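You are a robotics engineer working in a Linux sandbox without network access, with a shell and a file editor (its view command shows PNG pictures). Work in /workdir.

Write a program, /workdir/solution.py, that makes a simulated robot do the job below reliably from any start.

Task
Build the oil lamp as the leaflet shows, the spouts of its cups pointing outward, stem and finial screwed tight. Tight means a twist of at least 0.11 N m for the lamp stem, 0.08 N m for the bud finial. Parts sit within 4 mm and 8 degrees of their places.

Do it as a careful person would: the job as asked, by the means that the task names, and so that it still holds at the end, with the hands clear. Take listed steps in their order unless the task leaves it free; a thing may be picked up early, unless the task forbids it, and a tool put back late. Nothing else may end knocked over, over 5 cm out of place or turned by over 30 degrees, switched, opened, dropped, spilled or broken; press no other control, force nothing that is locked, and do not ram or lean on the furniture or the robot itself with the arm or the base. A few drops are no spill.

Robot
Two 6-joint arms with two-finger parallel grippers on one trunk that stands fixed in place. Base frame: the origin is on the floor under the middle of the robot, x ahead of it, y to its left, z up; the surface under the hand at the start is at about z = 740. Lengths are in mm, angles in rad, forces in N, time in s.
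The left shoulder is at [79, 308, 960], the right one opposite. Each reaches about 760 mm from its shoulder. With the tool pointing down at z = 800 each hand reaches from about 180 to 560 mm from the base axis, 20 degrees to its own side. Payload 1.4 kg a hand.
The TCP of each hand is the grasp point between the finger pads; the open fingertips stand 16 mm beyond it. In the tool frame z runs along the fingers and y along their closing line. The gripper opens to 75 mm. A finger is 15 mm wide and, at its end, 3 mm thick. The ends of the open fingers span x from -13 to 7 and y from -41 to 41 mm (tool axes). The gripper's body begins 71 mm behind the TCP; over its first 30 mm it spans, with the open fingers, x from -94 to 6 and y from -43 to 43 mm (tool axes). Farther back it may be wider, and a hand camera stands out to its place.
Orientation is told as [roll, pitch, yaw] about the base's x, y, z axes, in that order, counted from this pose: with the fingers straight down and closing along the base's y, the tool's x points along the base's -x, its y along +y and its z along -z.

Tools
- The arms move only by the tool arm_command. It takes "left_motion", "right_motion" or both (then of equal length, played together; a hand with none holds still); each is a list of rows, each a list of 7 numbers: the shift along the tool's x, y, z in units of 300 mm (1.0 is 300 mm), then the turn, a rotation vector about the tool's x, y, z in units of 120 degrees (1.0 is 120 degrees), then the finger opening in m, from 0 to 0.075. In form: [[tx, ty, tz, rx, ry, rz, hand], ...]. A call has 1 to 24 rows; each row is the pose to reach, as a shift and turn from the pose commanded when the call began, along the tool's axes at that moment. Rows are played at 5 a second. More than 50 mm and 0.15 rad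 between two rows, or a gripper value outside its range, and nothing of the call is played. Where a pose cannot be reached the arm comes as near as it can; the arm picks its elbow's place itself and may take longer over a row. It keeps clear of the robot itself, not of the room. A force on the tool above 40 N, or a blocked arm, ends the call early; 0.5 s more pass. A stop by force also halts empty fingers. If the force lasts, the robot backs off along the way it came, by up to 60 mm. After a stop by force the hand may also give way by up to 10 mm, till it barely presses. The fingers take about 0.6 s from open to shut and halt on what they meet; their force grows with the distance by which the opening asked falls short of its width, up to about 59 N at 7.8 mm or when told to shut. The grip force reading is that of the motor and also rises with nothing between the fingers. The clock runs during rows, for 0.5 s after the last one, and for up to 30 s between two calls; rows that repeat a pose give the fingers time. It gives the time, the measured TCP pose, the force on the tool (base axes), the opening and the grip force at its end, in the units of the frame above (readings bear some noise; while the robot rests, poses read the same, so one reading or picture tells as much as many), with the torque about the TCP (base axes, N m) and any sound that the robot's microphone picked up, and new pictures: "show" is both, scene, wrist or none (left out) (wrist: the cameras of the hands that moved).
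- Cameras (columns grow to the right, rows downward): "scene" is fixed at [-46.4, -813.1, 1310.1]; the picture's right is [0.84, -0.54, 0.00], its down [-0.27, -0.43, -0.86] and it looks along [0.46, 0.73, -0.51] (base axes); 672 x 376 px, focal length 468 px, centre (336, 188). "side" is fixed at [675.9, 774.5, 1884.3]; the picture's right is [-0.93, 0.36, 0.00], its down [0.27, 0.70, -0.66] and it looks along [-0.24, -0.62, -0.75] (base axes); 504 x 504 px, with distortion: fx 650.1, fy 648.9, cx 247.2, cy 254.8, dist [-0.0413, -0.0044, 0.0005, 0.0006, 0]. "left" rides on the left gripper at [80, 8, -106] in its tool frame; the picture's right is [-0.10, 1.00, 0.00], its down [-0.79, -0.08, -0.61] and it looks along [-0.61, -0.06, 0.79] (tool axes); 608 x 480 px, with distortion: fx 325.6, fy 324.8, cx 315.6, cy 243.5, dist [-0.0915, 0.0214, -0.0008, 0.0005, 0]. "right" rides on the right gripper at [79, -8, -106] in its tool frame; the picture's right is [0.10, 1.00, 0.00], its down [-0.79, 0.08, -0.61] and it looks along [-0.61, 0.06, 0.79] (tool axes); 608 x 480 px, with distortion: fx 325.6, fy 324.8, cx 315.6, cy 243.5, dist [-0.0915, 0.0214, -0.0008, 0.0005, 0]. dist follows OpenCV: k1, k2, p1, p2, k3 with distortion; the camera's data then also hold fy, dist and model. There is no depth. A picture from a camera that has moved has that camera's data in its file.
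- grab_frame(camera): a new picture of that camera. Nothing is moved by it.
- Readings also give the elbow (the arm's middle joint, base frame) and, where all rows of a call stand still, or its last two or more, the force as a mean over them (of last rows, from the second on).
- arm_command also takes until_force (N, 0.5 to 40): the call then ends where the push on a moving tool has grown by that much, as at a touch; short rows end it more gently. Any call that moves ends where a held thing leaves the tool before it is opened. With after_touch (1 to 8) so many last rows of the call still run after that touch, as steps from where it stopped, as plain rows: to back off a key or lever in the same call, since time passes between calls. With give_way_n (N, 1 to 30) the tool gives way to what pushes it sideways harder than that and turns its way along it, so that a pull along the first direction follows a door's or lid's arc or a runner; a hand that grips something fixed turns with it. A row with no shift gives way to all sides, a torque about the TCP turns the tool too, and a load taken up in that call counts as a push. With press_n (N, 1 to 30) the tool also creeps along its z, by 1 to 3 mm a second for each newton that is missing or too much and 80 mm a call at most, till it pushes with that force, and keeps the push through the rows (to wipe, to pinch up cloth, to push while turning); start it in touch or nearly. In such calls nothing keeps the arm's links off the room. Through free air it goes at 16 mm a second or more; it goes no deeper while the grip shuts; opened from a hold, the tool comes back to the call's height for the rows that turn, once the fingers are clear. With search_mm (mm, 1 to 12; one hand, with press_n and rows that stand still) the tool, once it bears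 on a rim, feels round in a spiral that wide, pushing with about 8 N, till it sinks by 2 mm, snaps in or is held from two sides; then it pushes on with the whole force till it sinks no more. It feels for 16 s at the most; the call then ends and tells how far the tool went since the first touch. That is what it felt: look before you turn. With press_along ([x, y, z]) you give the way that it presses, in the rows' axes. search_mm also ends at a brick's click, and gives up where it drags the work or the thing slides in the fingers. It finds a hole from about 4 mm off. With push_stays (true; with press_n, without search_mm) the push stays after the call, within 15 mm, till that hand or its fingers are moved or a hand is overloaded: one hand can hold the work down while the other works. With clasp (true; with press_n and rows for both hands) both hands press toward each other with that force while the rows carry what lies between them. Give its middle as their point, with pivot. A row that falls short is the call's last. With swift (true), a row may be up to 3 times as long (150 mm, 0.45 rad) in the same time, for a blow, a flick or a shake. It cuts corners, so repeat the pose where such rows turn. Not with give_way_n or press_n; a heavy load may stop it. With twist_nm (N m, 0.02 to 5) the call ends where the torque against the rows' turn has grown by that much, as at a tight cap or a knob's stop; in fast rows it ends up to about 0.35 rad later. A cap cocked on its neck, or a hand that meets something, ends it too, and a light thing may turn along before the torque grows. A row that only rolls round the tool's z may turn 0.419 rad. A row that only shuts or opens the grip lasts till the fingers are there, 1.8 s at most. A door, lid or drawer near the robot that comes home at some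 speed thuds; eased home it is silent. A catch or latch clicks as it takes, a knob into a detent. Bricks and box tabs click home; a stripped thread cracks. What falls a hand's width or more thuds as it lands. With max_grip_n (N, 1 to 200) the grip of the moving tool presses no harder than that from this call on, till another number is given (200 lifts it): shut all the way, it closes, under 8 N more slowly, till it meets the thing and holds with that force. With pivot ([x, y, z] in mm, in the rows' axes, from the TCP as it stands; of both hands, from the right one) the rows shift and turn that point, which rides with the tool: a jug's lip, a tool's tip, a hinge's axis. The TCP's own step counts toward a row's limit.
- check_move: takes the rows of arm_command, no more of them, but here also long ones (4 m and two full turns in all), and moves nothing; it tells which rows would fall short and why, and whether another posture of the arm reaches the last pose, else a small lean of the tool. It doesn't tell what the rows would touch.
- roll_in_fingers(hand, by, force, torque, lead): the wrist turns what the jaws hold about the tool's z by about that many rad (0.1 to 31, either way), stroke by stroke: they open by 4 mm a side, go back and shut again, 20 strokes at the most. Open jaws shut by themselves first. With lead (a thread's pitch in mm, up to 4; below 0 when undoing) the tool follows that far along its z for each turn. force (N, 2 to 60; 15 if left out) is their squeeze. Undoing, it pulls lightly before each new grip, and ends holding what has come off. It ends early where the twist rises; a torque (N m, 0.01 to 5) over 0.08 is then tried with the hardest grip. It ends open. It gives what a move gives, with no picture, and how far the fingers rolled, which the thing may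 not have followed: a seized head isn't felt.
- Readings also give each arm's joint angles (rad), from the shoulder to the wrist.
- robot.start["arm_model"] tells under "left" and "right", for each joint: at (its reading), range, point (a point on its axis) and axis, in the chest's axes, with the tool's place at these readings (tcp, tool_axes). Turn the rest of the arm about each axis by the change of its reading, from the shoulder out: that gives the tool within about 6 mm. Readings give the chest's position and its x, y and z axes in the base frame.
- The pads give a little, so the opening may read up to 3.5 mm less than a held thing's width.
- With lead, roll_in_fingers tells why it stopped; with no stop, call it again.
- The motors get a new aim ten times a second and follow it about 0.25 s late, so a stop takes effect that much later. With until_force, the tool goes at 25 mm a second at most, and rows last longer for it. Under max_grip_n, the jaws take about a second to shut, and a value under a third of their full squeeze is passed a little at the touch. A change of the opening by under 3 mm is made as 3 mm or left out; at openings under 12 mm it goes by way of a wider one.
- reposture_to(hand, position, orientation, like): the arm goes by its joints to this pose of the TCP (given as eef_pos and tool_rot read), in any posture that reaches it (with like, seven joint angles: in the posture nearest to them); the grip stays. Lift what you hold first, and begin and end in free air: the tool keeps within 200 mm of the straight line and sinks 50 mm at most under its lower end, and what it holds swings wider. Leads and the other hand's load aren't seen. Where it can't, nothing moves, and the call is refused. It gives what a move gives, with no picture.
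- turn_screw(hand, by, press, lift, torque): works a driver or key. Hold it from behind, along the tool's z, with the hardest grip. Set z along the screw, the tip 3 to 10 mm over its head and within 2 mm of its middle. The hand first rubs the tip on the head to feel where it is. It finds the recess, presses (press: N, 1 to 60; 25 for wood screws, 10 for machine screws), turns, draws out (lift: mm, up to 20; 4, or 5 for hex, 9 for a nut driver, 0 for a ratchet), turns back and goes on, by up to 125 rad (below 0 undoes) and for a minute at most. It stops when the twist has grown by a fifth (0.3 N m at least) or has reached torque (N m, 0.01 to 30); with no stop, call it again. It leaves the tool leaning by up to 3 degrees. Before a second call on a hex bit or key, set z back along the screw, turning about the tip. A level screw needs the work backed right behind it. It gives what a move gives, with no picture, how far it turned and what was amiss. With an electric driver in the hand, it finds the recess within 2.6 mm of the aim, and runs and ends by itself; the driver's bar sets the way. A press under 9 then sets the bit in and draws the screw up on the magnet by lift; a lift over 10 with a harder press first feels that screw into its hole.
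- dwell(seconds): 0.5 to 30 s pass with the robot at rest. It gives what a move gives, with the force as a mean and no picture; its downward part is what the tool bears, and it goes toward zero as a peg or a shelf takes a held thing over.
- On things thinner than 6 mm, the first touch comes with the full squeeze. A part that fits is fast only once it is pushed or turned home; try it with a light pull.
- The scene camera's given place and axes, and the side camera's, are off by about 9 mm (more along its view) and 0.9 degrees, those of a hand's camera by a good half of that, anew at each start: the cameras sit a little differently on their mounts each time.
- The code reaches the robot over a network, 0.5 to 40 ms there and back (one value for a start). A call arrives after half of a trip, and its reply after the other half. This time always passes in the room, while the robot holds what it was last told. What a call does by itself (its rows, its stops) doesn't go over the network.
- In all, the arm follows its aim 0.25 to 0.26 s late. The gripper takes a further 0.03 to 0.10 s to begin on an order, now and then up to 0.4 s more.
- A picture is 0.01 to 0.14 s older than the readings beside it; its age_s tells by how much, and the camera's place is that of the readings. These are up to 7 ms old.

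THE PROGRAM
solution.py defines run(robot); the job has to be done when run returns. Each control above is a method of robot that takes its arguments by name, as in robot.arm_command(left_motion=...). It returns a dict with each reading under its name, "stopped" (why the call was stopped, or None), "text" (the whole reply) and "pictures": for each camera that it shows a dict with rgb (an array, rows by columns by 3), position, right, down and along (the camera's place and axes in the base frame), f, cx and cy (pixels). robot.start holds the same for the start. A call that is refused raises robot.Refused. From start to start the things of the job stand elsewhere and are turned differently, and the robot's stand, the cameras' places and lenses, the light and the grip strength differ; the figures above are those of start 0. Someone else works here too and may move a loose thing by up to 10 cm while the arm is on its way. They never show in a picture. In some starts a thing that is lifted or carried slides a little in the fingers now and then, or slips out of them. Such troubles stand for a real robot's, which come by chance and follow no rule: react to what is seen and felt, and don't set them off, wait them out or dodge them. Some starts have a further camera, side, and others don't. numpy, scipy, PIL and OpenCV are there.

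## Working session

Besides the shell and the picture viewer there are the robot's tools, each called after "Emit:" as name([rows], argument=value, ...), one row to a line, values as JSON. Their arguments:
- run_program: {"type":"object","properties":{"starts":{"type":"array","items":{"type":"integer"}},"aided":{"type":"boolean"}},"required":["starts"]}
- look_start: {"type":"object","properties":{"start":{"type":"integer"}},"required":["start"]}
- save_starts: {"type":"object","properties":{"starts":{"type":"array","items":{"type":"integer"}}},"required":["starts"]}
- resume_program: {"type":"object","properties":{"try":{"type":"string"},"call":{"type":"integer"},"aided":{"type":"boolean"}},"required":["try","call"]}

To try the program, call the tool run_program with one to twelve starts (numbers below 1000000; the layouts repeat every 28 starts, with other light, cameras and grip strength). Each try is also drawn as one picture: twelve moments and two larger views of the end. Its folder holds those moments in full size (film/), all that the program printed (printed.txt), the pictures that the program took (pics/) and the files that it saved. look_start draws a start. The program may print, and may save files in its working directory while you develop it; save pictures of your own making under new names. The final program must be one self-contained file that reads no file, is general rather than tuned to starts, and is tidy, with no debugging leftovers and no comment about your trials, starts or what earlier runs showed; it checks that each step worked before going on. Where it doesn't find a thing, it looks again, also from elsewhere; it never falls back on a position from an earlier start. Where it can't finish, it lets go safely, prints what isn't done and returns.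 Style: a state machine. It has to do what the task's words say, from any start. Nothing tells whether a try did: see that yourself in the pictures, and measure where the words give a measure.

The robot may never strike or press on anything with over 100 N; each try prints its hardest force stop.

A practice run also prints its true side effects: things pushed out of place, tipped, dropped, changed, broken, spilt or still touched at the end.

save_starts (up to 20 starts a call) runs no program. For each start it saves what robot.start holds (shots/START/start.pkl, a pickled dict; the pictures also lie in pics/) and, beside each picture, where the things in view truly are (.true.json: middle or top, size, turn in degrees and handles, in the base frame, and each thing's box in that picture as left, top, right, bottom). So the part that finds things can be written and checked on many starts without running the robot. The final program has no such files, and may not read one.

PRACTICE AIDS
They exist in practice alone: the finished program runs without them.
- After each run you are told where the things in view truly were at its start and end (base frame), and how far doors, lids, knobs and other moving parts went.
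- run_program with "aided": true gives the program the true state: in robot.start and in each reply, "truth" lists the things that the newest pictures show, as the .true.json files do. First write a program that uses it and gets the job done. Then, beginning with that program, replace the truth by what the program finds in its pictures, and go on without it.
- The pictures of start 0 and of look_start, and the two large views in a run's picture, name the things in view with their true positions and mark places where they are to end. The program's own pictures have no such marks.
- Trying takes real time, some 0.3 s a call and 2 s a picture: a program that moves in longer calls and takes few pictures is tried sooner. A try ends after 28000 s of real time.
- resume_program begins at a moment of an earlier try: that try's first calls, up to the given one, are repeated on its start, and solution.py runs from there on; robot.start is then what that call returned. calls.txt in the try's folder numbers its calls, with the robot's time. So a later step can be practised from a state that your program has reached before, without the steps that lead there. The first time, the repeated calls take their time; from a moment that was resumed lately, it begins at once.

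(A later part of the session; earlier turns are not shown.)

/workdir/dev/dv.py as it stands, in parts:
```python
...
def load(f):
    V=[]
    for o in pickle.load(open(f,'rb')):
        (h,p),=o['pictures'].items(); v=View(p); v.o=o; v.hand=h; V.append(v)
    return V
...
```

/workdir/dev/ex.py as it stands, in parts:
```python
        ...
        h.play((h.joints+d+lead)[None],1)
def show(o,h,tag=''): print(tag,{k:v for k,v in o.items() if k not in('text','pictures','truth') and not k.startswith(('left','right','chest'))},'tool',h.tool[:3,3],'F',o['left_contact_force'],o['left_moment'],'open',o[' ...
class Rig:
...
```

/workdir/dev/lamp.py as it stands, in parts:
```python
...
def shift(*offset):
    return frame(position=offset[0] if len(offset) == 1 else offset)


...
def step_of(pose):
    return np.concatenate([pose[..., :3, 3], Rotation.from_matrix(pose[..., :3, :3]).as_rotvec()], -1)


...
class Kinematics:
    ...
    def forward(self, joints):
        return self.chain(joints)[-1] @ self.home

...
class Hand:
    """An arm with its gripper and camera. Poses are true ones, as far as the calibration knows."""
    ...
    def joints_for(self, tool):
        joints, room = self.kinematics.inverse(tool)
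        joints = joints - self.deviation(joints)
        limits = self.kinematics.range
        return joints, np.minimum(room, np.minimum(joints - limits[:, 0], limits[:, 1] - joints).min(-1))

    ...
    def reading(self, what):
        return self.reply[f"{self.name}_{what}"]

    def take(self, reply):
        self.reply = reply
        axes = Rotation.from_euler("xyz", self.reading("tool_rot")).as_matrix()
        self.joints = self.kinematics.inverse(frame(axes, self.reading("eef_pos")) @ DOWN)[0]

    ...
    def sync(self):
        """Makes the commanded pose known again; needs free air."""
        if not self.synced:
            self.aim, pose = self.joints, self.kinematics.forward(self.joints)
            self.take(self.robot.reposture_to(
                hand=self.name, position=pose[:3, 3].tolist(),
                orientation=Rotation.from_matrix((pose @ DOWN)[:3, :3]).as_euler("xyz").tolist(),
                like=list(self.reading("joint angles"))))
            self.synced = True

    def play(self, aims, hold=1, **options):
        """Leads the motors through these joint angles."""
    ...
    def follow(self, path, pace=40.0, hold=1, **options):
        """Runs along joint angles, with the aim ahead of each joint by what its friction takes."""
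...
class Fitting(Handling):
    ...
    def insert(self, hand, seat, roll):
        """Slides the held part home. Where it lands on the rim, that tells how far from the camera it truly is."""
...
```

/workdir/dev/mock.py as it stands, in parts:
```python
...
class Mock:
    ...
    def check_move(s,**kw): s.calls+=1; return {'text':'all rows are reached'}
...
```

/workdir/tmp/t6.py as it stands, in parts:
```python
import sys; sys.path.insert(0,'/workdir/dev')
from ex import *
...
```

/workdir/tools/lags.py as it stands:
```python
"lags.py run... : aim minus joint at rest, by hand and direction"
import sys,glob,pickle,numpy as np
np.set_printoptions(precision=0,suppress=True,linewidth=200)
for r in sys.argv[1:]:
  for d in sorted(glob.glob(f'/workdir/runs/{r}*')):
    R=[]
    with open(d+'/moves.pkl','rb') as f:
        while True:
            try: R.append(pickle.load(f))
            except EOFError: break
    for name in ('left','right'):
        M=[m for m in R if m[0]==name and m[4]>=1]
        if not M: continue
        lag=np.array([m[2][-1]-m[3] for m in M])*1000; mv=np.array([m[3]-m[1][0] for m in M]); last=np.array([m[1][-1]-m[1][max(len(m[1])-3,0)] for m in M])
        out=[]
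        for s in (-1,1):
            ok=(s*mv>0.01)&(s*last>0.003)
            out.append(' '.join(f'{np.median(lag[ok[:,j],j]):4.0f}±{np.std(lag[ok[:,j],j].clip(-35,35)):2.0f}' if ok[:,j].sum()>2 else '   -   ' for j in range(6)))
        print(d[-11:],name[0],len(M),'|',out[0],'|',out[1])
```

```bash
cd /workdir && sed -n 372,404p runs/037_start75/out.txt | cut -c1-200; python tools/lags.py 036 037; cat > /tmp/l2.py <<'E'
import sys,glob,pickle,numpy as np
np.set_printoptions(precision=0,suppress=True,linewidth=200)
for d in sorted(glob.glob('/workdir/runs/03[67]*')):
    R=[]
    with open(d+'/moves.pkl','rb') as f:
        while True:
            try: R.append(pickle.load(f))
            except EOFError: break
    for i,m in enumerate(R):
        lag=(m[2][-1]-m[3])*1000
        if m[4]>=1 and abs(lag[3])>24: print(d[-11:],i,m[0],m[5],'hold',m[4],'lag',lag,'q',(m[3]*57.3),'moved',(m[3]-m[1][0])*1000)
E
python /tmp/l2.py | head -120
```

```text
68s grip 22.00
68s held#163 0.65 0.65 185 [0.2 0.02 0.35][ 0.62 0.11 -0.83]
68s STATE mount
68s seat stem right 0 0.00 -105.00 47.95
69s held#164 0.64 0.65 181 [-0.22 0.05 0.31][ 0.18 -0.42 -0.01]
69s lamp#165 0.45 868 [ 1.72 -1.64 -2.57][-0.47 -0.36 0.36]
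69s sight#166 0.44 0.62 [ 5.96 13.85 10.81][  3.6   2.58 -105.1 ] [-0.3, 0.9, 1.4]
69s   miss [17.71 -4.6 ] 0.00 0.56
mount: stopped in row 5 (right hand): the force on the tool passed its limit at 40 N (the readings are from after the stop); the commanded pose is now the measured one
69s STATE recover
70s lamp#167 0.54 1047 [0.2 2.05 0.54][ 0.36 0.04 -0.25]
71s lamp#168 0.54 983 [ 0.47 -1.47 1.56][-0.32 0.19 0.32]
71s fitted#169 collar 0 0.66 93 [-1.09 0.41 -0.71][-0.06 -0.16 0.03]
71s STATE mount
71s seat stem right 0 0.00 -105.00 47.84
72s held#170 0.65 0.65 180 [-0.03 0.03 -0.13][0.2 0.18 0.22]
72s lamp#171 0.45 1109 [-0.58 -0.87 -1.57][-0.05 -0.15 -0.27]
72s sight#172 0.46 0.61 [ 5.46 15.64 5.93][  3.57  2.8 -105.08] [1.5, -0.8, -0.5]
72s   miss [18.17 -3.98] 0.00 -4.32
72s sight#173 0.44 0.60 [ 5.35 15.12 1.06][  2.66  1.99 -105.07] [-13.1, 3.3, 17.0]
73s lamp#174 0.40 1185 [0.61 1.54 1.09][ 0.19 0.17 -0.25]
73s fitted#175 stem 0 0.09 201 [-0.71 0.49 1.37][-0.48 -1.2  0.17]
73s fitted#176 stem 0 0.11 201 [0.41 0.31 1.47][-1.52 -4.12 0.44]
mount: the stem may not sit in its place
73s STATE recover
74s lamp#177 0.46 1244 [-1.33 0.69 0.55][ 0.04 0.07 -0.17]
75s lamp#178 0.46 1286 [ 2.11 -0.84 1.38][-0.17 -0.02 0.42]
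75s fitted#179 stem 0 0.10 177 [0.12 0.4 2.53][-0.23 0.74 0.13]
75s fitted#180 stem 0 0.15 180 [-1.06 1.84 1.72][ 1.02 -4.44 0.28]
75s unseated#181 0.04 [3.53 4.91 2. ][ 1.17 -5.82 -0.82]
recover: the stem does not sit in its place
75s STATE recover
76s lamp#182 0.52 1113 [-0.85 -0.16 -0.66][ 0.02 -0.19 -0.5 ]
036_start29 l 397 |   -5± 3  -24± 6  -19± 6  -21±12   -9± 3  -15± 5 |    5± 5   18± 7   14±13   12± 7    9± 3   13± 5
036_start29 r 15 |   -5± 2  -23± 4  -20±10  -20± 6  -13± 2  -16± 3 |    4± 4   22± 6   13± 6   16± 6   12± 2   15± 3
036_start33 l 95 |   -3± 5  -30±13  -17±11  -14±12  -11± 5   -8± 4 |   -0± 6   19± 8   17±13    9±10   11± 3   11± 6
036_start33 r 216 |   -7± 4  -26± 6  -17±10  -13± 9  -11± 5  -13± 6 |    6± 6   21± 7   11± 9   10±11   12± 4   16± 6
036_start47 l 12 |   -7± 2  -30± 3  -20± 8  -14± 6   -6± 5  -17± 3 |    6± 3   22± 4   17± 7   15± 8    8± 2   16± 8
036_start47 r 230 |   -3± 4  -19± 8  -19± 9  -16± 7   -9± 5  -13± 4 |    3± 4   21± 6   10± 6   15± 7    9± 4   13± 4
036_start55 l 225 |   -7± 3  -25± 6  -14± 7  -10± 9  -10± 5  -13± 8 |    5± 4   16± 6   11± 7   11± 7    9± 3   12± 3
036_start55 r 59 |   -5± 4  -31±10   -7± 9  -14±11   -9± 7  -13± 6 |    4± 4   11± 8   20± 9   13± 6    8± 2    7± 7
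037_start28 l 54 |   -5± 2  -20±12  -17±13  -19±10   -9±14   -9± 7 |    1± 4   16± 6   12±10    8± 6    8± 2   13± 5
037_start28 r 242 |   -7± 3  -22± 7  -15± 7  -11± 8  -12± 4  -15± 5 |    7± 4   16± 7    9± 8    9± 5   11± 4   15± 8
037_start31 l 194 |   -5± 3  -25± 8  -18± 9  -13±10  -10± 6  -15± 7 |    3± 6   21± 5   11± 9   12± 7   12± 5   16± 6
037_start31 r 141 |   -8± 6  -17±10  -17±12  -18±11   -3± 8  -13± 6 |    2± 5   25± 8    9±11   10± 8   13± 7   10± 7
037_start35 l 238 |   -7± 3  -23± 6  -17± 7  -15± 9  -13± 7  -18±10 |    5± 4   18± 5   10± 8   12± 5   13± 2   12± 5
037_start35 r 77 |   -4± 3  -25± 7  -14± 8  -11± 8  -10± 6  -11± 4 |    7± 4   18± 6   11± 7    9± 7   11± 3   16± 4
037_start43 l 147 |   -4± 4  -25± 6  -18±10   -8±10  -10± 9  -11± 8 |    6± 6   21± 6   10± 8   10± 8   12± 3   13± 6
037_start43 r 104 |   -1± 7  -27± 8  -12±19  -18±11  -12± 4  -10± 6 |    8± 6   13±13   17±11   10± 8    9± 3   15± 6
037_start54 l 133 |   -3± 5  -29± 5  -15±13  -13±11  -11± 6  -18± 8 |    5± 6   18± 9   13± 9    9±10   10± 4   14± 7
037_start54 r 79 |   -3± 5  -31± 5    0±13  -22± 7   -8± 3  -10± 5 |    7± 6   13± 6   23± 8    9±11   12± 4   13± 6
037_start75 l 8 |    -     -28± 7  -12±11  -17± 5   -7± 3    -    |    8± 5   18± 9   22± 3    -       -      15± 8
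037_start75 r 234 |   -6± 4  -21± 9  -17±10  -16± 9   -8± 5  -13± 6 |    4± 4   20± 7   11± 7   14± 8    9± 5   12± 4
036_start29 5 right None hold 1 lag [  5.  28. -26.  29.  10.  12.] q [38. 40. 58. 65. 89. 96.] moved [   14.   505. -1004.   899.    14.   346.]
036_start29 8 right None hold 1 lag [  7. -27.  15. -26.  13.  13.] q [ 45.  24.  88.  40.  91. -78.] moved [   5. -317.  575. -467.   11.  335.]
036_start29 36 right None hold 1 lag [  4.  16.  19. -28. -12.  20.] q [ 16.  -1. 132.  21.  87.  62.] moved [ 582.   26.   88. -376.  -32.  718.]
036_start29 45 left finial hold 2 lag [  7.  27.  15. -35.   6.  10.] q [-23.  33. 114.  33.  89.  69.] moved [  5.  71.  28. -94.   1.  14.]
036_start29 60 left arm hold 1 lag [  3.  39.  43. -64.   9.   4.] q [ 42.  36.  83.  55.  86. -28.] moved [  8. -16.  31. -38.   9.   9.]
036_start29 63 left arm hold 1 lag [ -8.  17.  33. -42. -13.  -9.] q [ 41.  35.  88.  49.  84. -29.] moved [ -7.   5.  34. -46. -12.   1.]
036_start29 73 left arm hold 1 lag [ -6.  18.  24. -34. -14. -11.] q [34. 38. 85. 53. 92. 36.] moved [ -3.   9.  36. -53.  -5.  -5.]
036_start29 83 left arm hold 1 lag [  3.  15.  24. -34.  12.   7.] q [ 46.  29.  98.  54.  83. -97.] moved [  6.   4.  48. -69.   4.   6.]
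036_start29 101 left arm hold 1 lag [  1.  42.  40. -72.   2.  -4.] q [ 31.  26. 101.  53.  94. 105.] moved [ -8. -17.  31. -37. -13.  -8.]
036_start29 104 left arm hold 1 lag [  3.  20.  36. -55.  -4.  -8.] q [ 31.  27. 101.  52.  94. 106.] moved [ -2.  11.  27. -44.  -0.  -3.]
036_start29 105 left arm hold 1 lag [  6.  41.  33. -61.   2.  -4.] q [ 31.  27. 102.  51.  95. 106.] moved [  3.  -9.  15. -17.   2.  -1.]
036_start29 106 left arm hold 1 lag [  7.  58.  40. -82.   0.   6.] q [ 31.  27. 103.  50.  95. 106.] moved [ 0. -1.  6. -8. -1.  1.]
036_start29 109 left arm hold 1 lag [ -3.  23.  34. -53.  -9.  -6.] q [ 31.  27. 102.  52.  95. 106.] moved [ -5.  -2.  34. -49.  -8.  -2.]
036_start29 110 left arm hold 1 lag [ -0.  36.  41. -68.   2.  -2.] q [ 31.  27. 102.  51.  94. 105.] moved [-4. -0.  4. -7. -9. -9.]
036_start29 111 left arm hold 1 lag [  7.  55.  47. -90.  14.  14.] q [ 31.  27. 102.  51.  94. 105.] moved [ 4. -2.  6. -8.  3.  2.]
036_start29 114 left arm hold 1 lag [  5.  21.  38. -54.  -3.  11.] q [ 31.  27. 102.  52.  95. 106.] moved [ -0.  10.  33. -53.  -9.  -1.]
036_start29 115 left arm hold 1 lag [  9.  43.  36. -64.  10.  13.] q [ 31.  27. 102.  51.  95. 106.] moved [  1.  -7.  12. -14.   2.  -0.]
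036_start29 116 left arm hold 1 lag [  8.  63.  38. -82.  11.  10.] q [ 31.  27. 103.  50.  95. 106.] moved [  0.  -4.  10. -10.   0.   2.]
036_start29 119 left arm hold 1 lag [  1.  23.  32. -46.  10.   4.] q [ 31.  27. 102.  51.  95. 106.] moved [ -5.  -9.  38. -52.   3.  -2.]
036_start29 120 left arm hold 1 lag [  2.  39.  40. -66.  13.   8.] q [ 31.  27. 102.  51.  95. 106.] moved [ 4. -1.  5. -6. -1.  2.]
036_start29 121 left arm hold 1 lag [  7.  59.  44. -85.  14.  10.] q [ 31.  27. 102.  51.  95. 106.] moved [ 1. -2.  6. -7. -1. -1.]
036_start29 124 left arm hold 1 lag [  3.  26.  30. -47.   6.   1.] q [ 31.  27. 102.  52.  95. 106.] moved [  2.  11.  20. -36.   2.   1.]
036_start29 125 left arm hold 1 lag [  3.  39.  38. -66.  10.   0.] q [ 31.  27. 102.  51.  95. 106.] moved [-4.  1.  2. -4. -2. -2.]
036_start29 126 left arm hold 1 lag [ -1.  61.  41. -84.  11.   4.] q [ 31.  27. 102.  51.  95. 106.] moved [  3.  -6.  10. -11.  -0.   1.]
036_start29 129 left arm hold 1 lag [  3.  48.  40. -66.   0.   6.] q [ 31.  26. 101.  53.  95. 106.] moved [ -1.  -9.  18. -22.  -2.  -0.]
036_start29 136 left arm hold 1 lag [  9.  28.  25. -42.  11.  -5.] q [ 31.  28. 101.  52.  95. 106.] moved [  2.   1.  39. -56.   2.  -1.]
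036_start29 137 left arm hold 1 lag [ 10.  40.  36. -64.  11.  -6.] q [ 31.  28. 101.  52.  95. 106.] moved [ 0.  0.  2. -3.  0. -3.]
036_start29 138 left arm hold 1 lag [  9.  54.  49. -90.  11.   5.] q [ 31.  28. 101.  52.  95. 106.] moved [ 1.  2. -0. -2. -0.  1.]
036_start29 141 left arm hold 1 lag [ -2.  24.  32. -46.  -9.   1.] q [ 31.  28. 100.  53.  95. 106.] moved [ -6.   6.  34. -52.  -6.  -2.]
036_start29 142 left arm hold 1 lag [ -4.  39.  37. -64.  -8.   8.] q [ 31.  28. 101.  52.  94. 106.] moved [-1. -2.  5. -7. -2.  1.]
036_start29 143 left arm hold 1 lag [ -3.  57.  44. -85.  -3.  10.] q [ 31.  28. 101.  52.  94. 106.] moved [-1. -2.  6. -8. -5. -2.]
036_start29 146 left arm hold 1 lag [  7.  23.  32. -43.  10.  11.] q [ 31.  28. 100.  53.  94. 106.] moved [  1.   2.  27. -41.   1.   2.]
036_start29 147 left arm hold 1 lag [  8.  38.  38. -63.  11.  11.] q [ 31.  28. 101.  53.  94. 106.] moved [ 0. -2.  4. -6.  1.  0.]
036_start29 148 left arm hold 1 lag [  7.  55.  46. -84.  11.  11.] q [ 31.  28. 101.  52.  94. 106.] moved [ 1. -2.  6. -8.  0.  0.]
036_start29 151 left arm hold 1 lag [ -2.  26.  28. -44.  -7.  -2.] q [ 31.  28. 100.  53.  94. 106.] moved [ -4.  13.  23. -44.  -7.  -3.]
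036_start29 152 left arm hold 1 lag [ -2.  41.  33. -60.  -5.   3.] q [ 31.  28. 101.  52.  94. 106.] moved [-3. -3.  8. -9. -4.  3.]
036_start29 153 left arm hold 1 lag [  3.  57.  42. -83.  10.   2.] q [ 31.  28. 101.  52.  94. 106.] moved [ 4. -0.  4. -5.  1. -1.]
036_start29 156 left arm hold 1 lag [ -2.  23.  30. -49.  -8.  -7.] q [ 31.  28. 100.  53.  94. 106.] moved [ -5.  14.  22. -38.  -3.   1.]
036_start29 157 left arm hold 1 lag [ -3.  40.  31. -59.  -3.  -6.] q [ 31.  28. 101.  52.  94. 105.] moved [ -3.  -6.  12. -15.  -6.  -5.]
036_start29 158 left arm hold 1 lag [  4.  54.  43. -83.  12.  12.] q [ 31.  28. 101.  52.  94. 105.] moved [ 3.  1.  1. -4.  2. -1.]
036_start29 161 left arm hold 1 lag [ -2.  47.  42. -79.  12.   3.] q [ 31.  27.  99.  55.  94. 106.] moved [ -5. -15.  27. -32.   0.  -3.]
036_start29 164 left arm hold 1 lag [  6.  26.  27. -41.  15.  11.] q [ 31.  28. 100.  53.  95. 106.] moved [  3.  -8.  39. -53.   2.   2.]
036_start29 165 left arm hold 1 lag [ 10.  42.  33. -59.  17.  14.] q [ 31.  28. 101.  52.  95. 106.] moved [-0. -3.  7. -9. -1. -1.]
036_start29 166 left arm hold 1 lag [  9.  63.  35. -74.  16.  13.] q [ 31.  28. 102.  51.  95. 106.] moved [  0.  -5.  11. -12.   1.  -0.]
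036_start29 172 left arm hold 2 lag [ -0.  29.  17. -62.   8.   8.] q [ 10.  14. 140.  12. 101.  41.] moved [  30.   59.   75. -156.   48.   15.]
036_start29 181 left arm hold 1 lag [  4.  45.  31. -61.  -0.  -4.] q [ 31.  25. 102.  52.  95. 105.] moved [  1. -19.  34. -42.  -0. -12.]
036_start29 184 left arm hold 1 lag [ -3.  18.  28. -41.  -4.  -8.] q [ 31.  27. 102.  51.  94. 105.] moved [ -6.   7.  38. -58. -11.  -7.]
036_start29 185 left arm hold 1 lag [  4.  34.  31. -54.   1.  10.] q [ 31.  27. 103.  50.  94. 105.] moved [  3.  -5.  10. -13.  -2.   1.]
036_start29 186 left arm hold 1 lag [  8.  51.  40. -78.  10.  13.] q [ 31.  27. 103.  50.  94. 105.] moved [ 1. -1.  3. -4.  2. -1.]
036_start29 189 left arm hold 1 lag [  4.  13.  35. -48.   8.   9.] q [ 31.  27. 102.  51.  95. 106.] moved [  2.   9.  26. -43.   3.   4.]
036_start29 190 left arm hold 1 lag [  4.  33.  34. -58.   5.   9.] q [ 31.  27. 103.  50.  95. 106.] moved [  1.  -7.  13. -15.   1.   1.]
036_start29 191 left arm hold 1 lag [  5.  52.  39. -77.   2.  11.] q [ 31.  27. 103.  50.  95. 106.] moved [ 0. -3.  7. -9. -1. -1.]
036_start29 194 left arm hold 1 lag [ -3.  19.  27. -40.  -5.  -2.] q [ 31.  27. 102.  51.  94. 106.] moved [ -6.   5.  38. -55. -11.   1.]
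036_start29 195 left arm hold 1 lag [ -1.  31.  36. -60.  -6.  -2.] q [ 31.  27. 102.  50.  94. 106.] moved [ 4. -0.  3. -4. -1.  0.]
036_start29 196 left arm hold 1 lag [  6.  49.  43. -80.  -2.   2.] q [ 31.  27. 103.  50.  94. 106.] moved [ 1. -3.  7. -8. -1.  1.]
036_start29 199 left arm hold 1 lag [  1.  20.  26. -40.  -0.   4.] q [ 31.  27. 102.  51.  94. 106.] moved [ -9.   5.  41. -59.  -9.   2.]
036_start29 200 left arm hold 1 lag [  5.  34.  33. -57.  12.   5.] q [ 31.  27. 102.  51.  94. 106.] moved [ 3. -2.  5. -6.  1. -1.]
036_start29 201 left arm hold 1 lag [  5.  52.  41. -80.  13.   5.] q [ 31.  27. 103.  50.  94. 106.] moved [ 3. -1.  4. -6.  1.  1.]
036_start29 204 left arm hold 1 lag [  7.  18.  29. -43.  11.  10.] q [ 31.  27. 102.  51.  95. 106.] moved [  3.   8.  34. -55.   4.   2.]
036_start29 205 left arm hold 1 lag [  6.  28.  42. -66.  11.   9.] q [ 31.  27. 102.  51.  95. 106.] moved [ 0.  1.  0. -1. -0.  0.]
036_start29 206 left arm hold 1 lag [  7.  47.  48. -87.  12.  10.] q [ 31.  27. 102.  51.  94. 106.] moved [-1. -3.  7. -7. -1. -1.]
036_start29 209 left arm hold 1 lag [ -2.  21.  23. -37.  -3.  -4.] q [ 31.  27. 102.  51.  95. 106.] moved [ -3.   9.  33. -51.  -2.   0.]
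036_start29 210 left arm hold 1 lag [ -1.  34.  31. -55.   1.  -3.] q [ 31.  27. 102.  51.  94. 106.] moved [ -3.  -1.   5.  -7. -10.  -3.]
036_start29 211 left arm hold 1 lag [  7.  52.  38. -76.  15.  11.] q [ 31.  27. 102.  51.  94. 106.] moved [ 2. -2.  5. -7.  2.  0.]
036_start29 218 left arm hold 1 lag [  0.  39.  45. -73.  -9.  -0.] q [ 33.  27.  99.  56.  98. 109.] moved [ -1. -15.  25. -32.  -2.  -6.]
036_start29 220 left arm hold 1 lag [  9. -21.   9. -25. -10. -15.] q [ 39.   5. 111.  40.  89.   2.] moved [   99.  -367.   236.  -328.  -170. -1863.]
036_start29 223 left arm hold 2 lag [  3.  29.   9. -39.   9.  16.] q [ 10.  13. 141.  10. 102.  41.] moved [  13.   97.   33. -127.   15.    6.]
036_start29 232 left arm hold 1 lag [  0.  40.  46. -75.   1.  -3.] q [ 31.  27. 100.  55.  94. 107.] moved [ -9. -11.  23. -30. -16. -12.]
036_start29 235 left arm hold 1 lag [  5.  22.  26. -41.   0.   0.] q [ 31.  28. 101.  52.  95. 108.] moved [  3.  12.  28. -47.   2.   1.]
036_start29 236 left arm hold 1 lag [  2.  36.  34. -59.  -9.  -2.] q [ 31.  28. 101.  52.  95. 108.] moved [ 0. -1.  4. -5. -1. -0.]
036_start29 237 left arm hold 1 lag [  2.  53.  42. -82.  -7.  -3.] q [ 31.  28. 101.  52.  94. 108.] moved [-2. -2.  4. -6. -2. -2.]
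036_start29 240 left arm hold 1 lag [  2.  20.  30. -42.  -2.  -5.] q [ 31.  28. 101.  52.  94. 107.] moved [ -3.   4.  41. -60.  -1.  -3.]
036_start29 241 left arm hold 1 lag [  0.  35.  35. -59.  -5.  -2.] q [ 31.  28. 101.  52.  94. 107.] moved [ 0. -1.  4. -6. -2. -1.]
036_start29 242 left arm hold 1 lag [  3.  57.  36. -74.   3.   6.] q [ 31.  27. 102.  51.  94. 107.] moved [ -1.  -5.  12. -14.  -6.  -3.]
036_start29 245 left arm hold 1 lag [  7.  22.  25. -38.  14.   2.] q [ 31.  28. 101.  52.  94. 107.] moved [  2.   4.  36. -54.   0.   0.]
036_start29 246 left arm hold 1 lag [  7.  34.  37. -61.  12.  -3.] q [ 31.  28. 101.  52.  94. 107.] moved [ 1.  1. -1.  0.  2.  1.]
036_start29 247 left arm hold 1 lag [  7.  57.  36. -70.  12.   1.] q [ 31.  27. 102.  51.  94. 107.] moved [ -1.  -8.  15. -19.  -0. -11.]
036_start29 250 left arm hold 1 lag [ -3.  22.  28. -41.   7.  -5.] q [ 31.  28. 101.  52.  94. 107.] moved [ -1.   9.  34. -53.   5.   1.]
036_start29 251 left arm hold 1 lag [ -5.  36.  33. -54.   3.  -4.] q [ 31.  28. 101.  52.  94. 107.] moved [ -4.  -3.   7. -10. -10. -10.]
036_start29 252 left arm hold 1 lag [  4.  52.  43. -77.  16.  16.] q [ 31.  28. 102.  51.  94. 107.] moved [ 3.  0.  3. -5.  1.  1.]
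036_start29 255 left arm hold 1 lag [  7.  45.  41. -74.  14.  11.] q [ 31.  26. 100.  54.  94. 107.] moved [  3. -12.  23. -30.   3.   2.]
036_start29 258 left arm hold 1 lag [ -0.  22.  27. -36.  -2.   3.] q [ 31.  28. 101.  52.  95. 108.] moved [ -1.   5.  31. -47.  -3.   0.]
036_start29 259 left arm hold 1 lag [  1.  40.  27. -49.   0.  12.] q [ 31.  27. 101.  52.  95. 108.] moved [  0.  -4.   9. -10.  -0.  -0.]
036_start29 260 left arm hold 1 lag [  2.  56.  38. -75.   7.  11.] q [ 31.  27. 101.  52.  95. 108.] moved [ 1.  1.  1. -2. -0.  1.]
036_start29 267 left arm hold 1 lag [ -5.  28.  22. -31. -10.  -8.] q [ 31.  28. 101.  53.  95. 109.] moved [ -5.   4.  41. -62.  -4.  -8.]
036_start29 268 left arm hold 1 lag [ -5.  40.  31. -50.  -5.  14.] q [ 31.  28. 101.  53.  95. 109.] moved [-4.  1.  1. -3. -8.  1.]
036_start29 269 left arm hold 1 lag [ -0.  55.  43. -76.   3.  17.] q [ 31.  28. 101.  53.  95. 109.] moved [ 1.  0.  2. -2.  0. -1.]
036_start29 270 left arm hold 1 lag [ -2. -49. -21.  28.   2.  10.] q [ 31.  28.  98.  57.  95. 109.] moved [  2.  -7. -46.  70.   2.   0.]
036_start29 273 left arm hold 1 lag [ -4.  41.  26. -45.   1.  11.] q [ 31.  28. 101.  52.  94. 109.] moved [-4.  2.  1. -1. -8.  0.]
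036_start29 274 left arm hold 1 lag [  2.  57.  38. -70.  16.  10.] q [ 31.  28. 101.  52.  94. 109.] moved [ 3.  0.  1. -3.  2.  1.]
036_start29 275 left arm hold 1 lag [  0. -46. -32.  39.   9.  11.] q [ 31.  27.  99.  55.  95. 109.] moved [  2. -11. -35.  58.   3.  -1.]
036_start29 276 left arm hold 1 lag [ -6. -37. -21.  26.  -3.  12.] q [ 31.  27.  99.  56.  95. 109.] moved [-4. -0. -3.  4. -1. -1.]
036_start29 277 left arm hold 1 lag [ -7.  32.  22. -33.  -6.   2.] q [ 31.  27. 101.  53.  94. 109.] moved [ -1.   0.  31. -44.  -3.   1.]
036_start29 278 left arm hold 1 lag [ -6.  44.  23. -41.  -3.   8.] q [ 31.  27. 102.  52.  94. 108.] moved [ -3.   2.  10. -16.  -4.  -3.]
036_start29 279 left arm hold 1 lag [ -4.  57.  36. -69.  16.  13.] q [ 31.  27. 102.  52.  94. 108.] moved [-1.  1.  0. -0. -0.  1.]
036_start29 280 left arm hold 1 lag [ -4. -49. -26.  32.  12.   9.] q [ 31.  27.  99.  55.  94. 109.] moved [ -0.  -8. -41.  65.  -0.   1.]
036_start29 281 left arm hold 1 lag [ -1. -39. -20.  26.  17.  14.] q [ 31.  27.  99.  56.  94. 108.] moved [ 1.  1. -2.  2. -0. -1.]
036_start29 282 left arm hold 1 lag [  4.  30.  21. -29.  17.  10.] q [ 31.  27. 101.  52.  94. 109.] moved [  4.   1.  35. -51.   2.   3.]
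036_start29 283 left arm hold 1 lag [  6.  43.  24. -41.  16.  14.] q [ 31.  27. 102.  52.  94. 109.] moved [  0.   1.   8. -12.   0.  -1.]
036_start29 284 left arm hold 1 lag [  7.  57.  36. -67.  17.  15.] q [ 31.  27. 102.  52.  94. 109.] moved [ 0.  1.  0. -2. -0.  0.]
036_start29 288 left arm hold 1 lag [ -6.  42.  24. -41.  -1.  10.] q [ 31.  27. 102.  52.  94. 109.] moved [-4.  2. -0. -0. -8.  1.]
036_start29 289 left arm hold 1 lag [ -4.  57.  35. -66.  17.  15.] q [ 31.  27. 102.  51.  94. 108.] moved [-2.  1.  1. -3.  0. -1.]
036_start29 290 left arm hold 1 lag [ -4. -47. -21.  25.  11.  10.] q [ 31.  27.  99.  56.  94. 108.] moved [ -0. -10. -46.  73.   1.  -0.]
036_start29 292 left arm hold 1 lag [  7.  49.  36. -68.  14.   8.] q [ 31.  26. 101.  54.  94. 109.] moved [  2. -18.  31. -38.   3.   1.]
036_start29 295 left arm hold 1 lag [  5.  31.  19. -28.  13.  -4.] q [ 32.  27. 101.  52.  95. 109.] moved [  4.   1.  42. -61.   1.  -7.]
036_start29 296 left arm hold 1 lag [  5.  41.  27. -45.  12.  15.] q [ 32.  27. 102.  52.  95. 109.] moved [-0.  2.  5. -8.  0. -0.]
036_start29 297 left arm hold 1 lag [  6.  60.  32. -64.  13.  15.] q [ 32.  27. 102.  51.  95. 109.] moved [-0. -3.  8. -9. -1.  1.]
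036_start29 298 left arm hold 1 lag [  2. -46. -28.  36.   2.   6.] q [ 32.  27. 100.  55.  95. 110.] moved [  4. -11. -40.  65.   9.   3.]
036_start29 303 left arm hold 2 lag [ 10.  31.  13. -52.  16.  14.] q [  9.  15. 138.  15.  99.  40.] moved [  10.   91.   37. -127.   12.    3.]
036_start29 312 left arm hold 1 lag [  2.  46.  36. -64.  -5.  -7.] q [ 32.  26. 100.  54.  94. 108.] moved [  4. -22.  39. -44.  -5.  -7.]
036_start29 315 left arm hold 1 lag [ -3.  23.  22. -34.  -8.   5.] q [ 31.  28. 101.  52.  94. 108.] moved [ -7.   9.  38. -59.  -9.   1.]
036_start29 316 left arm hold 1 lag [  1.  35.  32. -55.  -8.   4.] q [ 31.  28. 101.  52.  94. 108.] moved [ 0.  1.  1. -2. -2. -2.]
036_start29 317 left arm hold 1 lag [  3.  53.  39. -77.  -6.   7.] q [ 31.  28. 101.  52.  94. 108.] moved [ 3. -1.  3. -5. -2.  0.]
036_start29 320 left arm hold 1 lag [  1.  20.  27. -40.  -3.   3.] q [ 31.  28. 101.  52.  94. 108.] moved [ -0.   6.  39. -60.  -0.   1.]
036_start29 321 left arm hold 1 lag [  3.  32.  37. -63.  -8.   1.] q [ 31.  28. 101.  52.  94. 108.] moved [ 1. -0.  2. -3.  0.  1.]
036_start29 322 left arm hold 1 lag [  4.  54.  37. -76.  -6.  -4.] q [ 31.  27. 102.  51.  94. 108.] moved [  0.  -6.  13. -16.  -1.  -0.]
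036_start29 325 left arm hold 1 lag [  4.  48.  39. -73.  -9.  14.] q [ 31.  26. 101.  53.  94. 109.] moved [  2. -26.  44. -49.  -1.   3.]
036_start29 328 left arm hold 1 lag [  5.  49.  33. -57.  15.   2.] q [ 32.  26. 100.  53.  94. 108.] moved [  1. -18.  32. -37.   1.   0.]
036_start29 331 left arm hold 1 lag [  1.  46.  38. -71.  12.   1.] q [ 31.  26. 100.  54.  94. 108.] moved [ -2. -13.  25. -31.  -0.  -8.]
036_start29 334 left arm hold 1 lag [ -0.  24.  24. -39.  -9. -13.] q [ 31.  28. 101.  52.  94. 108.] moved [ -2.   8.  29. -45.  -2.  -1.]Traceback (most recent call last):
  File "/tmp/l2.py", line 11, in <module>
    if m[4]>=1 and abs(lag[3])>24: print(d[-11:],i,m[0],m[5],'hold',m[4],'lag',lag,'q',(m[3]*57.3),'moved',(m[3]-m[1][0])*1000)
                                   ~~~~~^^^^^^^^^^^^^^^^^^^^^^^^^^^^^^^^^^^^^^^^^^^^^^^^^^^^^^^^^^^^^^^^^^^^^^^^^^^^^^^^^^^^^^^
BrokenPipeError: [Errno 32] Broken pipe
```

```bash
cd /workdir && cat > /tmp/l2.py <<'E'
import sys,glob,pickle,numpy as np
np.set_printoptions(precision=0,suppress=True,linewidth=200)
for d in sorted(glob.glob('/workdir/runs/'+sys.argv[1])):
    R=[]
    with open(d+'/moves.pkl','rb') as f:
        while True:
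            try: R.append(pickle.load(f))
            except EOFError: break
    for i,m in enumerate(R):
        lag=(m[2][-1]-m[3])*1000
        if m[5] in sys.argv[2].split(','): print(d[-8:],i,m[0][0],m[5],m[4],'lag',lag,'q',(m[3]*57.3),'mv',(m[3]-m[1][0])*1000)
E
python /tmp/l2.py '037_start75' stem | tail -16;  python /tmp/l2.py '037_start28' stem | tail -9; sed -n '420,432p' runs/037_start75/calls.txt | cut -c1-200
```

```text
_start75 145 r stem 2 lag [  5. -48.  -9.  -4.  -1.   4.] q [-24.  51.  76.  31.  80. -23.] mv [  2. -40. -36. 105.  -1.   3.]
_start75 146 r stem 1 lag [  6. -23.  10. -22.  11.   6.] q [-49.  25. 120.  41. 124.  98.] mv [-435. -449.  763.  167.  774. 2121.]
_start75 147 r stem 2 lag [  1.  37.  14. -41.   8.  15.] q [-48.  30. 121.  35. 126.  98.] mv [ 10.  89.  21. -94.  25.   3.]
_start75 153 r stem 2 lag [ -7. -29. -10.   7.   2.  -3.] q [-68.  22. 121.  36.  90.  81.] mv [  3. -90. -35. 124.   6.   3.]
_start75 154 r stem 1 lag [ -1.  13. -11.  -9.  12.  -1.] q [ 23.  60.  58.  63.  90. -98.] mv [ 1576.   663. -1105.   464.    -2. -3130.]
_start75 155 r stem 2 lag [  5.  28.   5. -44.  12.   5.] q [ 23.  62.  60.  59.  90. -98.] mv [  5.  30.  32. -59.   1.   2.]
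_start75 161 r stem 2 lag [ -2. -44.  -1.  16.  12.  -0.] q [ 36.  69.  57.  62. 133. -83.] mv [ -1. -57.  17.  56.  -2.  -1.]
_start75 162 r stem 2 lag [  4. -28.  11. -43.  -1.  11.] q [ -9.  -6. 135.   4.  91.  -0.] mv [ -784. -1318.  1362. -1012.  -734.  1450.]
_start75 163 r stem 1 lag [ -4.  12.  22. -84.  -8.  -5.] q [-10.  -4. 137.   2.  90.  -0.] mv [ -5.  46.  35. -41. -16.  -2.]
_start75 164 r stem 1 lag [  0. -21. -29.   2.  -1.   0.] q [-10.  -6. 137.   5.  90.  -0.] mv [ -0. -57. -34. 105.   1.   1.]
_start75 165 r stem 1 lag [ -6.  11. -25.  15.  -8. -13.] q [-10.   1. 115.  40.  89.  -2.] mv [  -7.  124. -384.  610.   -6.  -32.]
_start75 166 r stem 1 lag [  2. -28.  -6.   2.   8. -19.] q [ -7.  -0. 115.  41.  91. -24.] mv [  57.  -23.   -0.   11.   28. -380.]
_start75 167 r stem 2 lag [ -3.   4.   2. -43.  -5.  10.] q [-10.  -5. 136.   4.  90.  -1.] mv [ -51.  -90.  373. -650.  -22.  405.]
_start75 168 r stem 1 lag [ -6.  11.   7. -67.  -2.  -3.] q [-10.  -4. 138.   0.  90.  -1.] mv [ -2.  31.  38. -60.  -0.  -1.]
_start75 169 r stem 1 lag [  -7.   50.   17. -108.  -12.   -8.] q [-10.  -3. 140.  -3.  90.  -1.] mv [ -3.  -1.  30. -63.  -5.  -4.]
_start75 170 r stem 1 lag [  -4.   54.   13. -107.   -4.   -9.] q [-10.  -3. 140.  -3.  89.  -1.] mv [ -5.   0.   0.  -1. -11.  -2.]
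_start28 39 r stem 2 lag [  1.  34.  16. -68.  -9.  -7.] q [-26.  18. 139.  12.  71. -53.] mv [ -10.   90.   38. -118.  -11.   -4.]
_start28 124 r stem 2 lag [  0. -27. -14.   7.   1.   3.] q [-39.  10. 147.   4.  49. -60.] mv [   6. -145.  -26.  172.   10.    3.]
_start28 125 r stem 1 lag [ -7.   3.  -6.  28. -37.  20.] q [-54.  40. 118.  45.  49.  56.] mv [-269.  522. -508.  718.   -1. 2023.]
_start28 126 r stem 2 lag [  1.  28.  -0. -23.  -4.   6.] q [-54.  45. 119.  41.  47.  57.] mv [ -1.  80.   4. -68. -27.  20.]
_start28 132 r stem 2 lag [  2. -28. -15.   7.   0.  -1.] q [-31.  15. 127.  37.  91.  74.] mv [  2. -90. -39. 134.   1.   2.]
_start28 133 r stem 2 lag [ -1.  13.   1.  -0.  -7. -11.] q [32. 34. 73. 72. 89. -2.] mv [ 1093.   327.  -941.   610.   -25. -1326.]
_start28 134 r stem 1 lag [ -9.  15.   4.  -3. -14. -11.] q [32. 34. 76. 69. 89. -2.] mv [ -5.   7.  43. -52.  -2.  -3.]
_start28 135 r stem 1 lag [ -8. -19.   7.  -5. -15.  -8.] q [32. 35. 79. 65. 89. -2.] mv [ -3. -21.  50. -50.  -4.  -2.]
_start28 136 r stem 1 lag [ -8.  17. -26.  19. -15.  -8.] q [32. 35. 79. 65. 89. -2.] mv [-1.  1.  1.  1. -2. -0.]
420 592.6 s grab_frame
421 595.0 s arm_command
422 595.0 s grab_frame
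423 598.2 s arm_command
424 598.2 s grab_frame
425 602.8 s arm_command
426 602.8 s grab_frame
427 605.5 s arm_command
428 605.5 s grab_frame
429 608.2 s arm_command
430 608.2 s grab_frame
431 611.4 s arm_command
432 611.4 s grab_frame
```

```bash
cd /workdir && cat > solution.py <<'E'
import sys,traceback; sys.path.insert(0,'/workdir/dev')
from ex import *
def run(robot):
    sys.stdout=open('out.txt','w',buffering=1)
    now=robot.start; robot.start=pickle.load(open('/workdir/shots/19/start.pkl','rb')); h=Hand(robot,'right'); robot.start=now
    print(now.get('text','')[:1500]); print(now.keys())
    h.take(now); h.asked=0
    def say(tag): print(tag,'q',(h.joints/DEG).round(1),'rep',np.round(np.array(h.reading('joint angles'))/DEG,1),'lag',((h.aim-h.joints)*1000).round(),'F',h.reading('contact_force'),h.reading('moment'),h.reply['stopped'],[k for k in h.reply if not k.startswith(('left','right','chest'))])
    print('range',h.kinematics.range/DEG)
    say('start')
    try:
        h.sync(); say('sync')
        h.follow(h.joints_for(shift(0,0,25)@h.tool)[0][None],hold=2); say('up')
        for d in (-15,-15,-15,-15,-15,-15,15,15,15,15,15,15):
            a=h.aim+np.array([0,0,0,d,0,0])/1000
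            st=step_of(inv(h.kinematics.forward(h.aim))@h.kinematics.forward(a))
            print('   ',robot.check_move(right_motion=[[*(st/np.repeat([300,120*DEG],3)),0]])['text'][:200])
            h.play(a[None],2); say(d)
        print(h.reply['text'])
    except Exception: print(traceback.format_exc())
E
```

```text
(no output)
```

Emit:
resume_program(try="037_start75", call=427)

```text
start 75: the program ran to its end; ended at 621 s after 26 calls; force stops 1, the hardest at 40 N; side effects: none; picture: runs/039_start75/film.png
truly, at the start (base frame, mm): lamp arm middle [699.0, -156.0, 780.0], turned -45.0 degrees; oil cup middle [171.0, -662.0, 754.0], turned -59.0 degrees; lamp arm middle [669.0, -185.0, 780.0], turned -45.0 degrees; oil cup middle [487.0, -475.0, 762.0], turned -136.0 degrees; lamp arm middle [639.0, -215.0, 780.0], turned -45.0 degrees; oil cup middle [94.0, -529.0, 762.0], turned -154.0 degrees; lamp arm middle [610.0, -245.0, 780.0], turned -45.0 degrees; oil cup middle [223.0, -408.0, 762.0], turned -139.0 degrees; lamp arm middle [580.0, -274.0, 780.0], turned -45.0 degrees; oil cup middle [277.0, -309.0, 762.0], turned -53.0 degrees; locking collar middle [571.0, -65.0, 757.0], turned 12.0 degrees; top dish middle [287.0, -618.0, 761.0], turned -145.0 degrees; lamp stem middle [555.0, -499.0, 754.0], turned -15.0 degrees; bud finial middle [232.0, -692.0, 758.0], turned -121.0 degrees; oil lamp base middle [442.0, -371.0, 805.0], turned -135.0 degrees; red felt board middle [435.0, -364.0, 762.0], turned -135.0 degrees
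truly, at the end (base frame, mm): lamp arm middle [405.0, -415.0, 821.0], turned -122.0 degrees; oil cup middle [171.0, -662.0, 754.0], turned -59.0 degrees; lamp arm middle [378.0, -351.0, 821.0], turned 166.0 degrees; oil cup middle [273.0, -495.0, 762.0], turned 105.0 degrees; lamp arm middle [474.0, -410.0, 821.0], turned -50.0 degrees; oil cup middle [94.0, -529.0, 762.0], turned -154.0 degrees; lamp arm middle [490.0, -342.0, 821.0], turned 22.0 degrees; oil cup middle [223.0, -408.0, 762.0], turned -139.0 degrees; lamp arm middle [431.0, -306.0, 821.0], turned 94.0 degrees; oil cup middle [277.0, -309.0, 762.0], turned -53.0 degrees; locking collar middle [437.0, -365.0, 844.0], turned 30.0 degrees; top dish middle [287.0, -618.0, 761.0], turned -145.0 degrees; lamp stem middle [190.0, -80.0, 57.0], turned 87.0 degrees; bud finial middle [236.0, -695.0, 758.0], turned -80.0 degrees; oil lamp base middle [436.0, -365.0, 805.0], turned -68.0 degrees; red felt board middle [435.0, -364.0, 762.0], turned -135.0 degrees
```

```bash
cd /workdir && cp tmp/devsol.py solution.py; cat runs/039_start75/out.txt | cut -c1-330
```

```text
time: 605.5
left_eef_pos: [202.7, 515.6, 1007.1]
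left_tool_rot: [-0.047, -0.075, 1.016]
left_contact_force: [-1.1, 0.3, -0.7]
left_moment: [-0.01, 0.03, 0.02]
left_opening: 75.1
left_gripper_force: 0.0
left_joint angles: [-1.016, 0.051, 0.0, 1.656, 1.36, 1.524, -0.002]
left_elbow: [78.1, 328.1, 1224.1]
right_eef_pos: [261.0, -392.0, 896.2]
right_tool_rot: [-0.208, -0.401, 0.141]
right_contact_force: [1.0, -1.4, 1.6]
right_moment: [0.0, 0.06, 0.03]
right_opening: 75.1
right_gripper_force: 0.0
right_joint angles: [-0.339, -0.433, 0.0, 2.524, 0.6, 1.578, -0.44]
right_elbow: [-26.0, -270.1, 1199.9]
right joints allow a turn about the tool's z of: [2.793, -1.745]
chest position: [-0.0, -0.0, 960.1]
chest axes: [[1.0, 0.0, 0.0], [0.0, 1.0, 0.0], [0.0, 0.0, 1.0]]
stops so far: 1, the hardest at 40 N
dict_keys(['stopped', 'text', 'time', 'left_eef_pos', 'left_tool_rot', 'left_contact_force', 'left_moment', 'left_opening', 'left_gripper_force', 'left_joint angles', 'left_elbow', 'right_eef_pos', 'right_tool_rot', 'right_contact_force', 'right_moment', 'right_opening', 'right_gripper_force', 'right_joint angles', 'right_elbow'
range [[-148.  173.]
 [ -88.  118.]
 [   2.  175.]
 [ -88.   88.]
 [   2.  178.]
 [-118.  118.]]
start q [-19.4 -24.8 144.6  34.4  90.4 -25.2] rep [-19.4 -24.8   0.  144.6  34.4  90.4 -25.2] lag [-701.  457. -722.  718.   -5. -591.] F [1.0, -1.4, 1.6] [0.0, 0.06, 0.03] None ['stopped', 'text', 'time', 'stops so far', 'pictures', 'arm_model']
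sync q [-19.4 -24.8 144.7  34.2  90.4 -25. ] rep [-19.4 -24.8   0.  144.6  34.3  90.4 -24.9] lag [ 1.  1. -1.  3.  1. -3.] F [0.1, 1.0, 0.0] [0.04, -0.02, -0.02] None ['stopped', 'text', 'time', 'stops so far', 'pictures']
up q [-19.5 -27.8 139.9  40.3  90.4 -25.1] rep [-19.5 -27.7   0.  139.8  40.4  90.5 -25.2] lag [  2.   4. -16.  16.  -0.  -0.] F [1.4, 0.6, -0.3] [-0.02, -0.08, -0.02] None ['stopped', 'text', 'time', 'stops so far', 'pictures']
    every row is in reach
-15 q [-19.4 -27.8 139.9  40.4  90.5 -25.1] rep [-19.4 -27.7   0.  139.8  40.4  90.5 -25.1] lag [  0.   3. -16.  -1.  -1.  -0.] F [-1.8, 0.9, -1.8] [0.02, 0.01, 0.01] None ['stopped', 'text', 'time', 'stops so far', 'pictures']
    every row is in reach
-15 q [-19.4 -27.7 139.8  40.4  90.5 -25.2] rep [-19.4 -27.7   0.  139.8  40.4  90.5 -25.1] lag [ -0.   3. -15. -16.  -1.   1.] F [-1.5, 0.5, -2.3] [0.03, 0.07, 0.0] None ['stopped', 'text', 'time', 'stops so far', 'pictures']
    every row is in reach
-15 q [-19.3 -27.7 139.7  39.4  90.5 -25.1] rep [-19.4 -27.7   0.  139.8  39.4  90.5 -25.2] lag [ -2.   2. -14. -14.  -2.  -1.] F [-1.1, -0.2, -0.8] [0.04, 0.07, -0.03] None ['stopped', 'text', 'time', 'stops so far', 'pictures']
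    every row is in reach
-15 q [-19.3 -27.7 139.8  38.6  90.5 -25.1] rep [-19.4 -27.7   0.  139.7  38.7  90.5 -25.2] lag [ -1.   3. -15. -14.  -1.  -0.] F [-1.1, -0.1, -1.7] [-0.01, 0.07, 0.02] None ['stopped', 'text', 'time', 'stops so far', 'pictures']
    every row is in reach
-15 q [-19.4 -27.7 139.8  37.7  90.5 -25.1] rep [-19.4 -27.7   0.  139.7  37.7  90.5 -25.2] lag [ -0.   2. -14. -14.  -2.  -1.] F [-1.3, 0.1, -1.7] [0.02, 0.08, -0.01] None ['stopped', 'text', 'time', 'stops so far', 'pictures']
    every row is in reach
-15 q [-19.3 -27.6 139.7  37.   90.5 -25.2] rep [-19.4 -27.7   0.  139.7  37.   90.5 -25.2] lag [ -2.   1. -13. -17.  -2.   0.] F [-0.6, 0.2, -2.3] [0.03, 0.07, -0.01] None ['stopped', 'text', 'time', 'stops so far', 'pictures']
    every row is in reach
15 q [-19.1 -27.7 139.7  37.   90.7 -25. ] rep [-19.2 -27.7   0.  139.7  37.   90.5 -25.2] lag [ -5.   2. -14.  -1.  -5.  -2.] F [-1.5, -0.4, -0.9] [0.03, 0.02, 0.0] None ['stopped', 'text', 'time', 'stops so far', 'pictures']
    every row is in reach
15 q [-19.3 -27.6 139.7  37.   90.5 -25.1] rep [-19.4 -27.7   0.  139.7  37.   90.5 -25.2] lag [ -1.   1. -13.  13.  -2.  -0.] F [-0.6, 0.1, -1.3] [-0.03, -0.05, -0.02] None ['stopped', 'text', 'time', 'stops so far', 'pictures']
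    every row is in reach
15 q [-19.4 -27.7 139.7  37.7  90.5 -25.1] rep [-19.5 -27.7   0.  139.7  37.7  90.4 -25.2] lag [  1.   2. -13.  17.  -1.  -1.] F [-1.0, 2.0, -1.6] [-0.01, -0.05, -0.05] None ['stopped', 'text', 'time', 'stops so far', 'pictures']
    every row is in reach
15 q [-19.4 -27.7 139.6  38.6  90.4 -25.1] rep [-19.4 -27.6   0.  139.6  38.6  90.5 -25.1] lag [ -0.   2. -12.  15.   0.  -0.] F [-0.4, 0.0, -2.6] [0.0, -0.06, 0.0] None ['stopped', 'text', 'time', 'stops so far', 'pictures']
    every row is in reach
15 q [-19.4 -27.6 139.6  39.3  90.5 -25.1] rep [-19.5 -27.7   0.  139.6  39.4  90.4 -25.1] lag [  0.  -0. -12.  17.  -1.  -1.] F [-1.0, 0.7, -2.0] [-0.05, -0.08, -0.01] None ['stopped', 'text', 'time', 'stops so far', 'pictures']
    every row is in reach
15 q [-19.4 -27.6 139.6  40.2  90.5 -25.1] rep [-19.4 -27.7   0.  139.6  40.2  90.5 -25.1] lag [ -0.   1. -12.  18.  -1.  -1.] F [-1.2, -0.4, -0.8] [-0.03, -0.05, -0.02] None ['stopped', 'text', 'time', 'stops so far', 'pictures']
time: 621.1
left_eef_pos: [202.7, 515.6, 1007.1]
left_tool_rot: [-0.047, -0.075, 1.014]
left_contact_force: [-0.6, -0.5, -0.3]
left_mean force: [0.23, -0.04, 0.19]
left_moment: [-0.01, 0.02, 0.02]
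left_opening: 75.1
left_gripper_force: 0.0
left_joint angles: [-1.016, 0.051, 0.0, 1.656, 1.36, 1.524, -0.002]
left_elbow: [78.1, 328.1, 1224.1]
right_eef_pos: [264.7, -393.3, 926.9]
right_tool_rot: [-0.227, -0.433, 0.148]
right_contact_force: [-1.2, -0.4, -0.8]
right_mean force: [0.06, 0.75, -1.37]
right_moment: [-0.03, -0.05, -0.02]
right_opening: 0.0
right_gripper_force: 43.0
right_joint angles: [-0.339, -0.483, 0.0, 2.436, 0.702, 1.58, -0.438]
right_elbow: [-37.0, -266.2, 1194.0]
right joints allow a turn about the tool's z of: [2.793, -1.745]
chest position: [-0.0, -0.0, 960.1]
chest axes: [[1.0, 0.0, 0.0], [0.0, 1.0, 0.0], [0.0, 0.0, 1.0]]
stops so far: 1, the hardest at 40 N
```

```bash
cd /workdir && grep -n -v -E "grab_frame|arm_command$" runs/037_start75/calls.txt | head; cat > solution.py <<'E'
import sys,traceback; sys.path.insert(0,'/workdir/dev')
from ex import *
def run(robot):
    sys.stdout=open('out.txt','w',buffering=1)
    now=robot.start; robot.start=pickle.load(open('/workdir/shots/19/start.pkl','rb')); h=Hand(robot,'right'); robot.start=now
    h.take(now); h.asked=0
    def say(tag): print(tag,'q',(h.joints/DEG).round(1),'rep',np.round(np.array(h.reading('joint angles'))/DEG,1)[[3,4]],'lag',((h.aim-h.joints)*1000).round(),'F',h.reading('contact_force'),h.reading('moment'),h.reply['stopped'],[k for k in h.reply if not k.startswith(('left','right','chest','stop','text','time','pict'))])
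    try:
        h.sync(); say('sync')
        h.follow(h.joints_for(shift(0,0,25)@h.tool)[0][None],hold=2); say('up')
        h.follow(np.array([[-19,-28,140,20,90,0],[-60,-28,140,20,90,0],[-60,-5,137,20,90,0]])*DEG,hold=2); say('there')
        for d in [-3]*12:
            a=h.aim+np.array([0,0,0,d,0,0])*DEG
            st=step_of(inv(h.kinematics.forward(h.aim))@h.kinematics.forward(a))
            c=robot.check_move(right_motion=[[*(st/np.repeat([300,120*DEG],3)),0]])['text'][:200]
            h.play(a[None],2); say(c if 'every' not in c else '')
    except Exception: print(traceback.format_exc())
E
```

```text
1:1 0.8 s reposture_to
3:3 5.9 s reposture_to
52:52 98.1 s reposture_to
393:393 558.6 s reposture_to
447:447 629.8 s reposture_to
452:452 636.0 s reposture_to
524:524 768.8 s reposture_to
```

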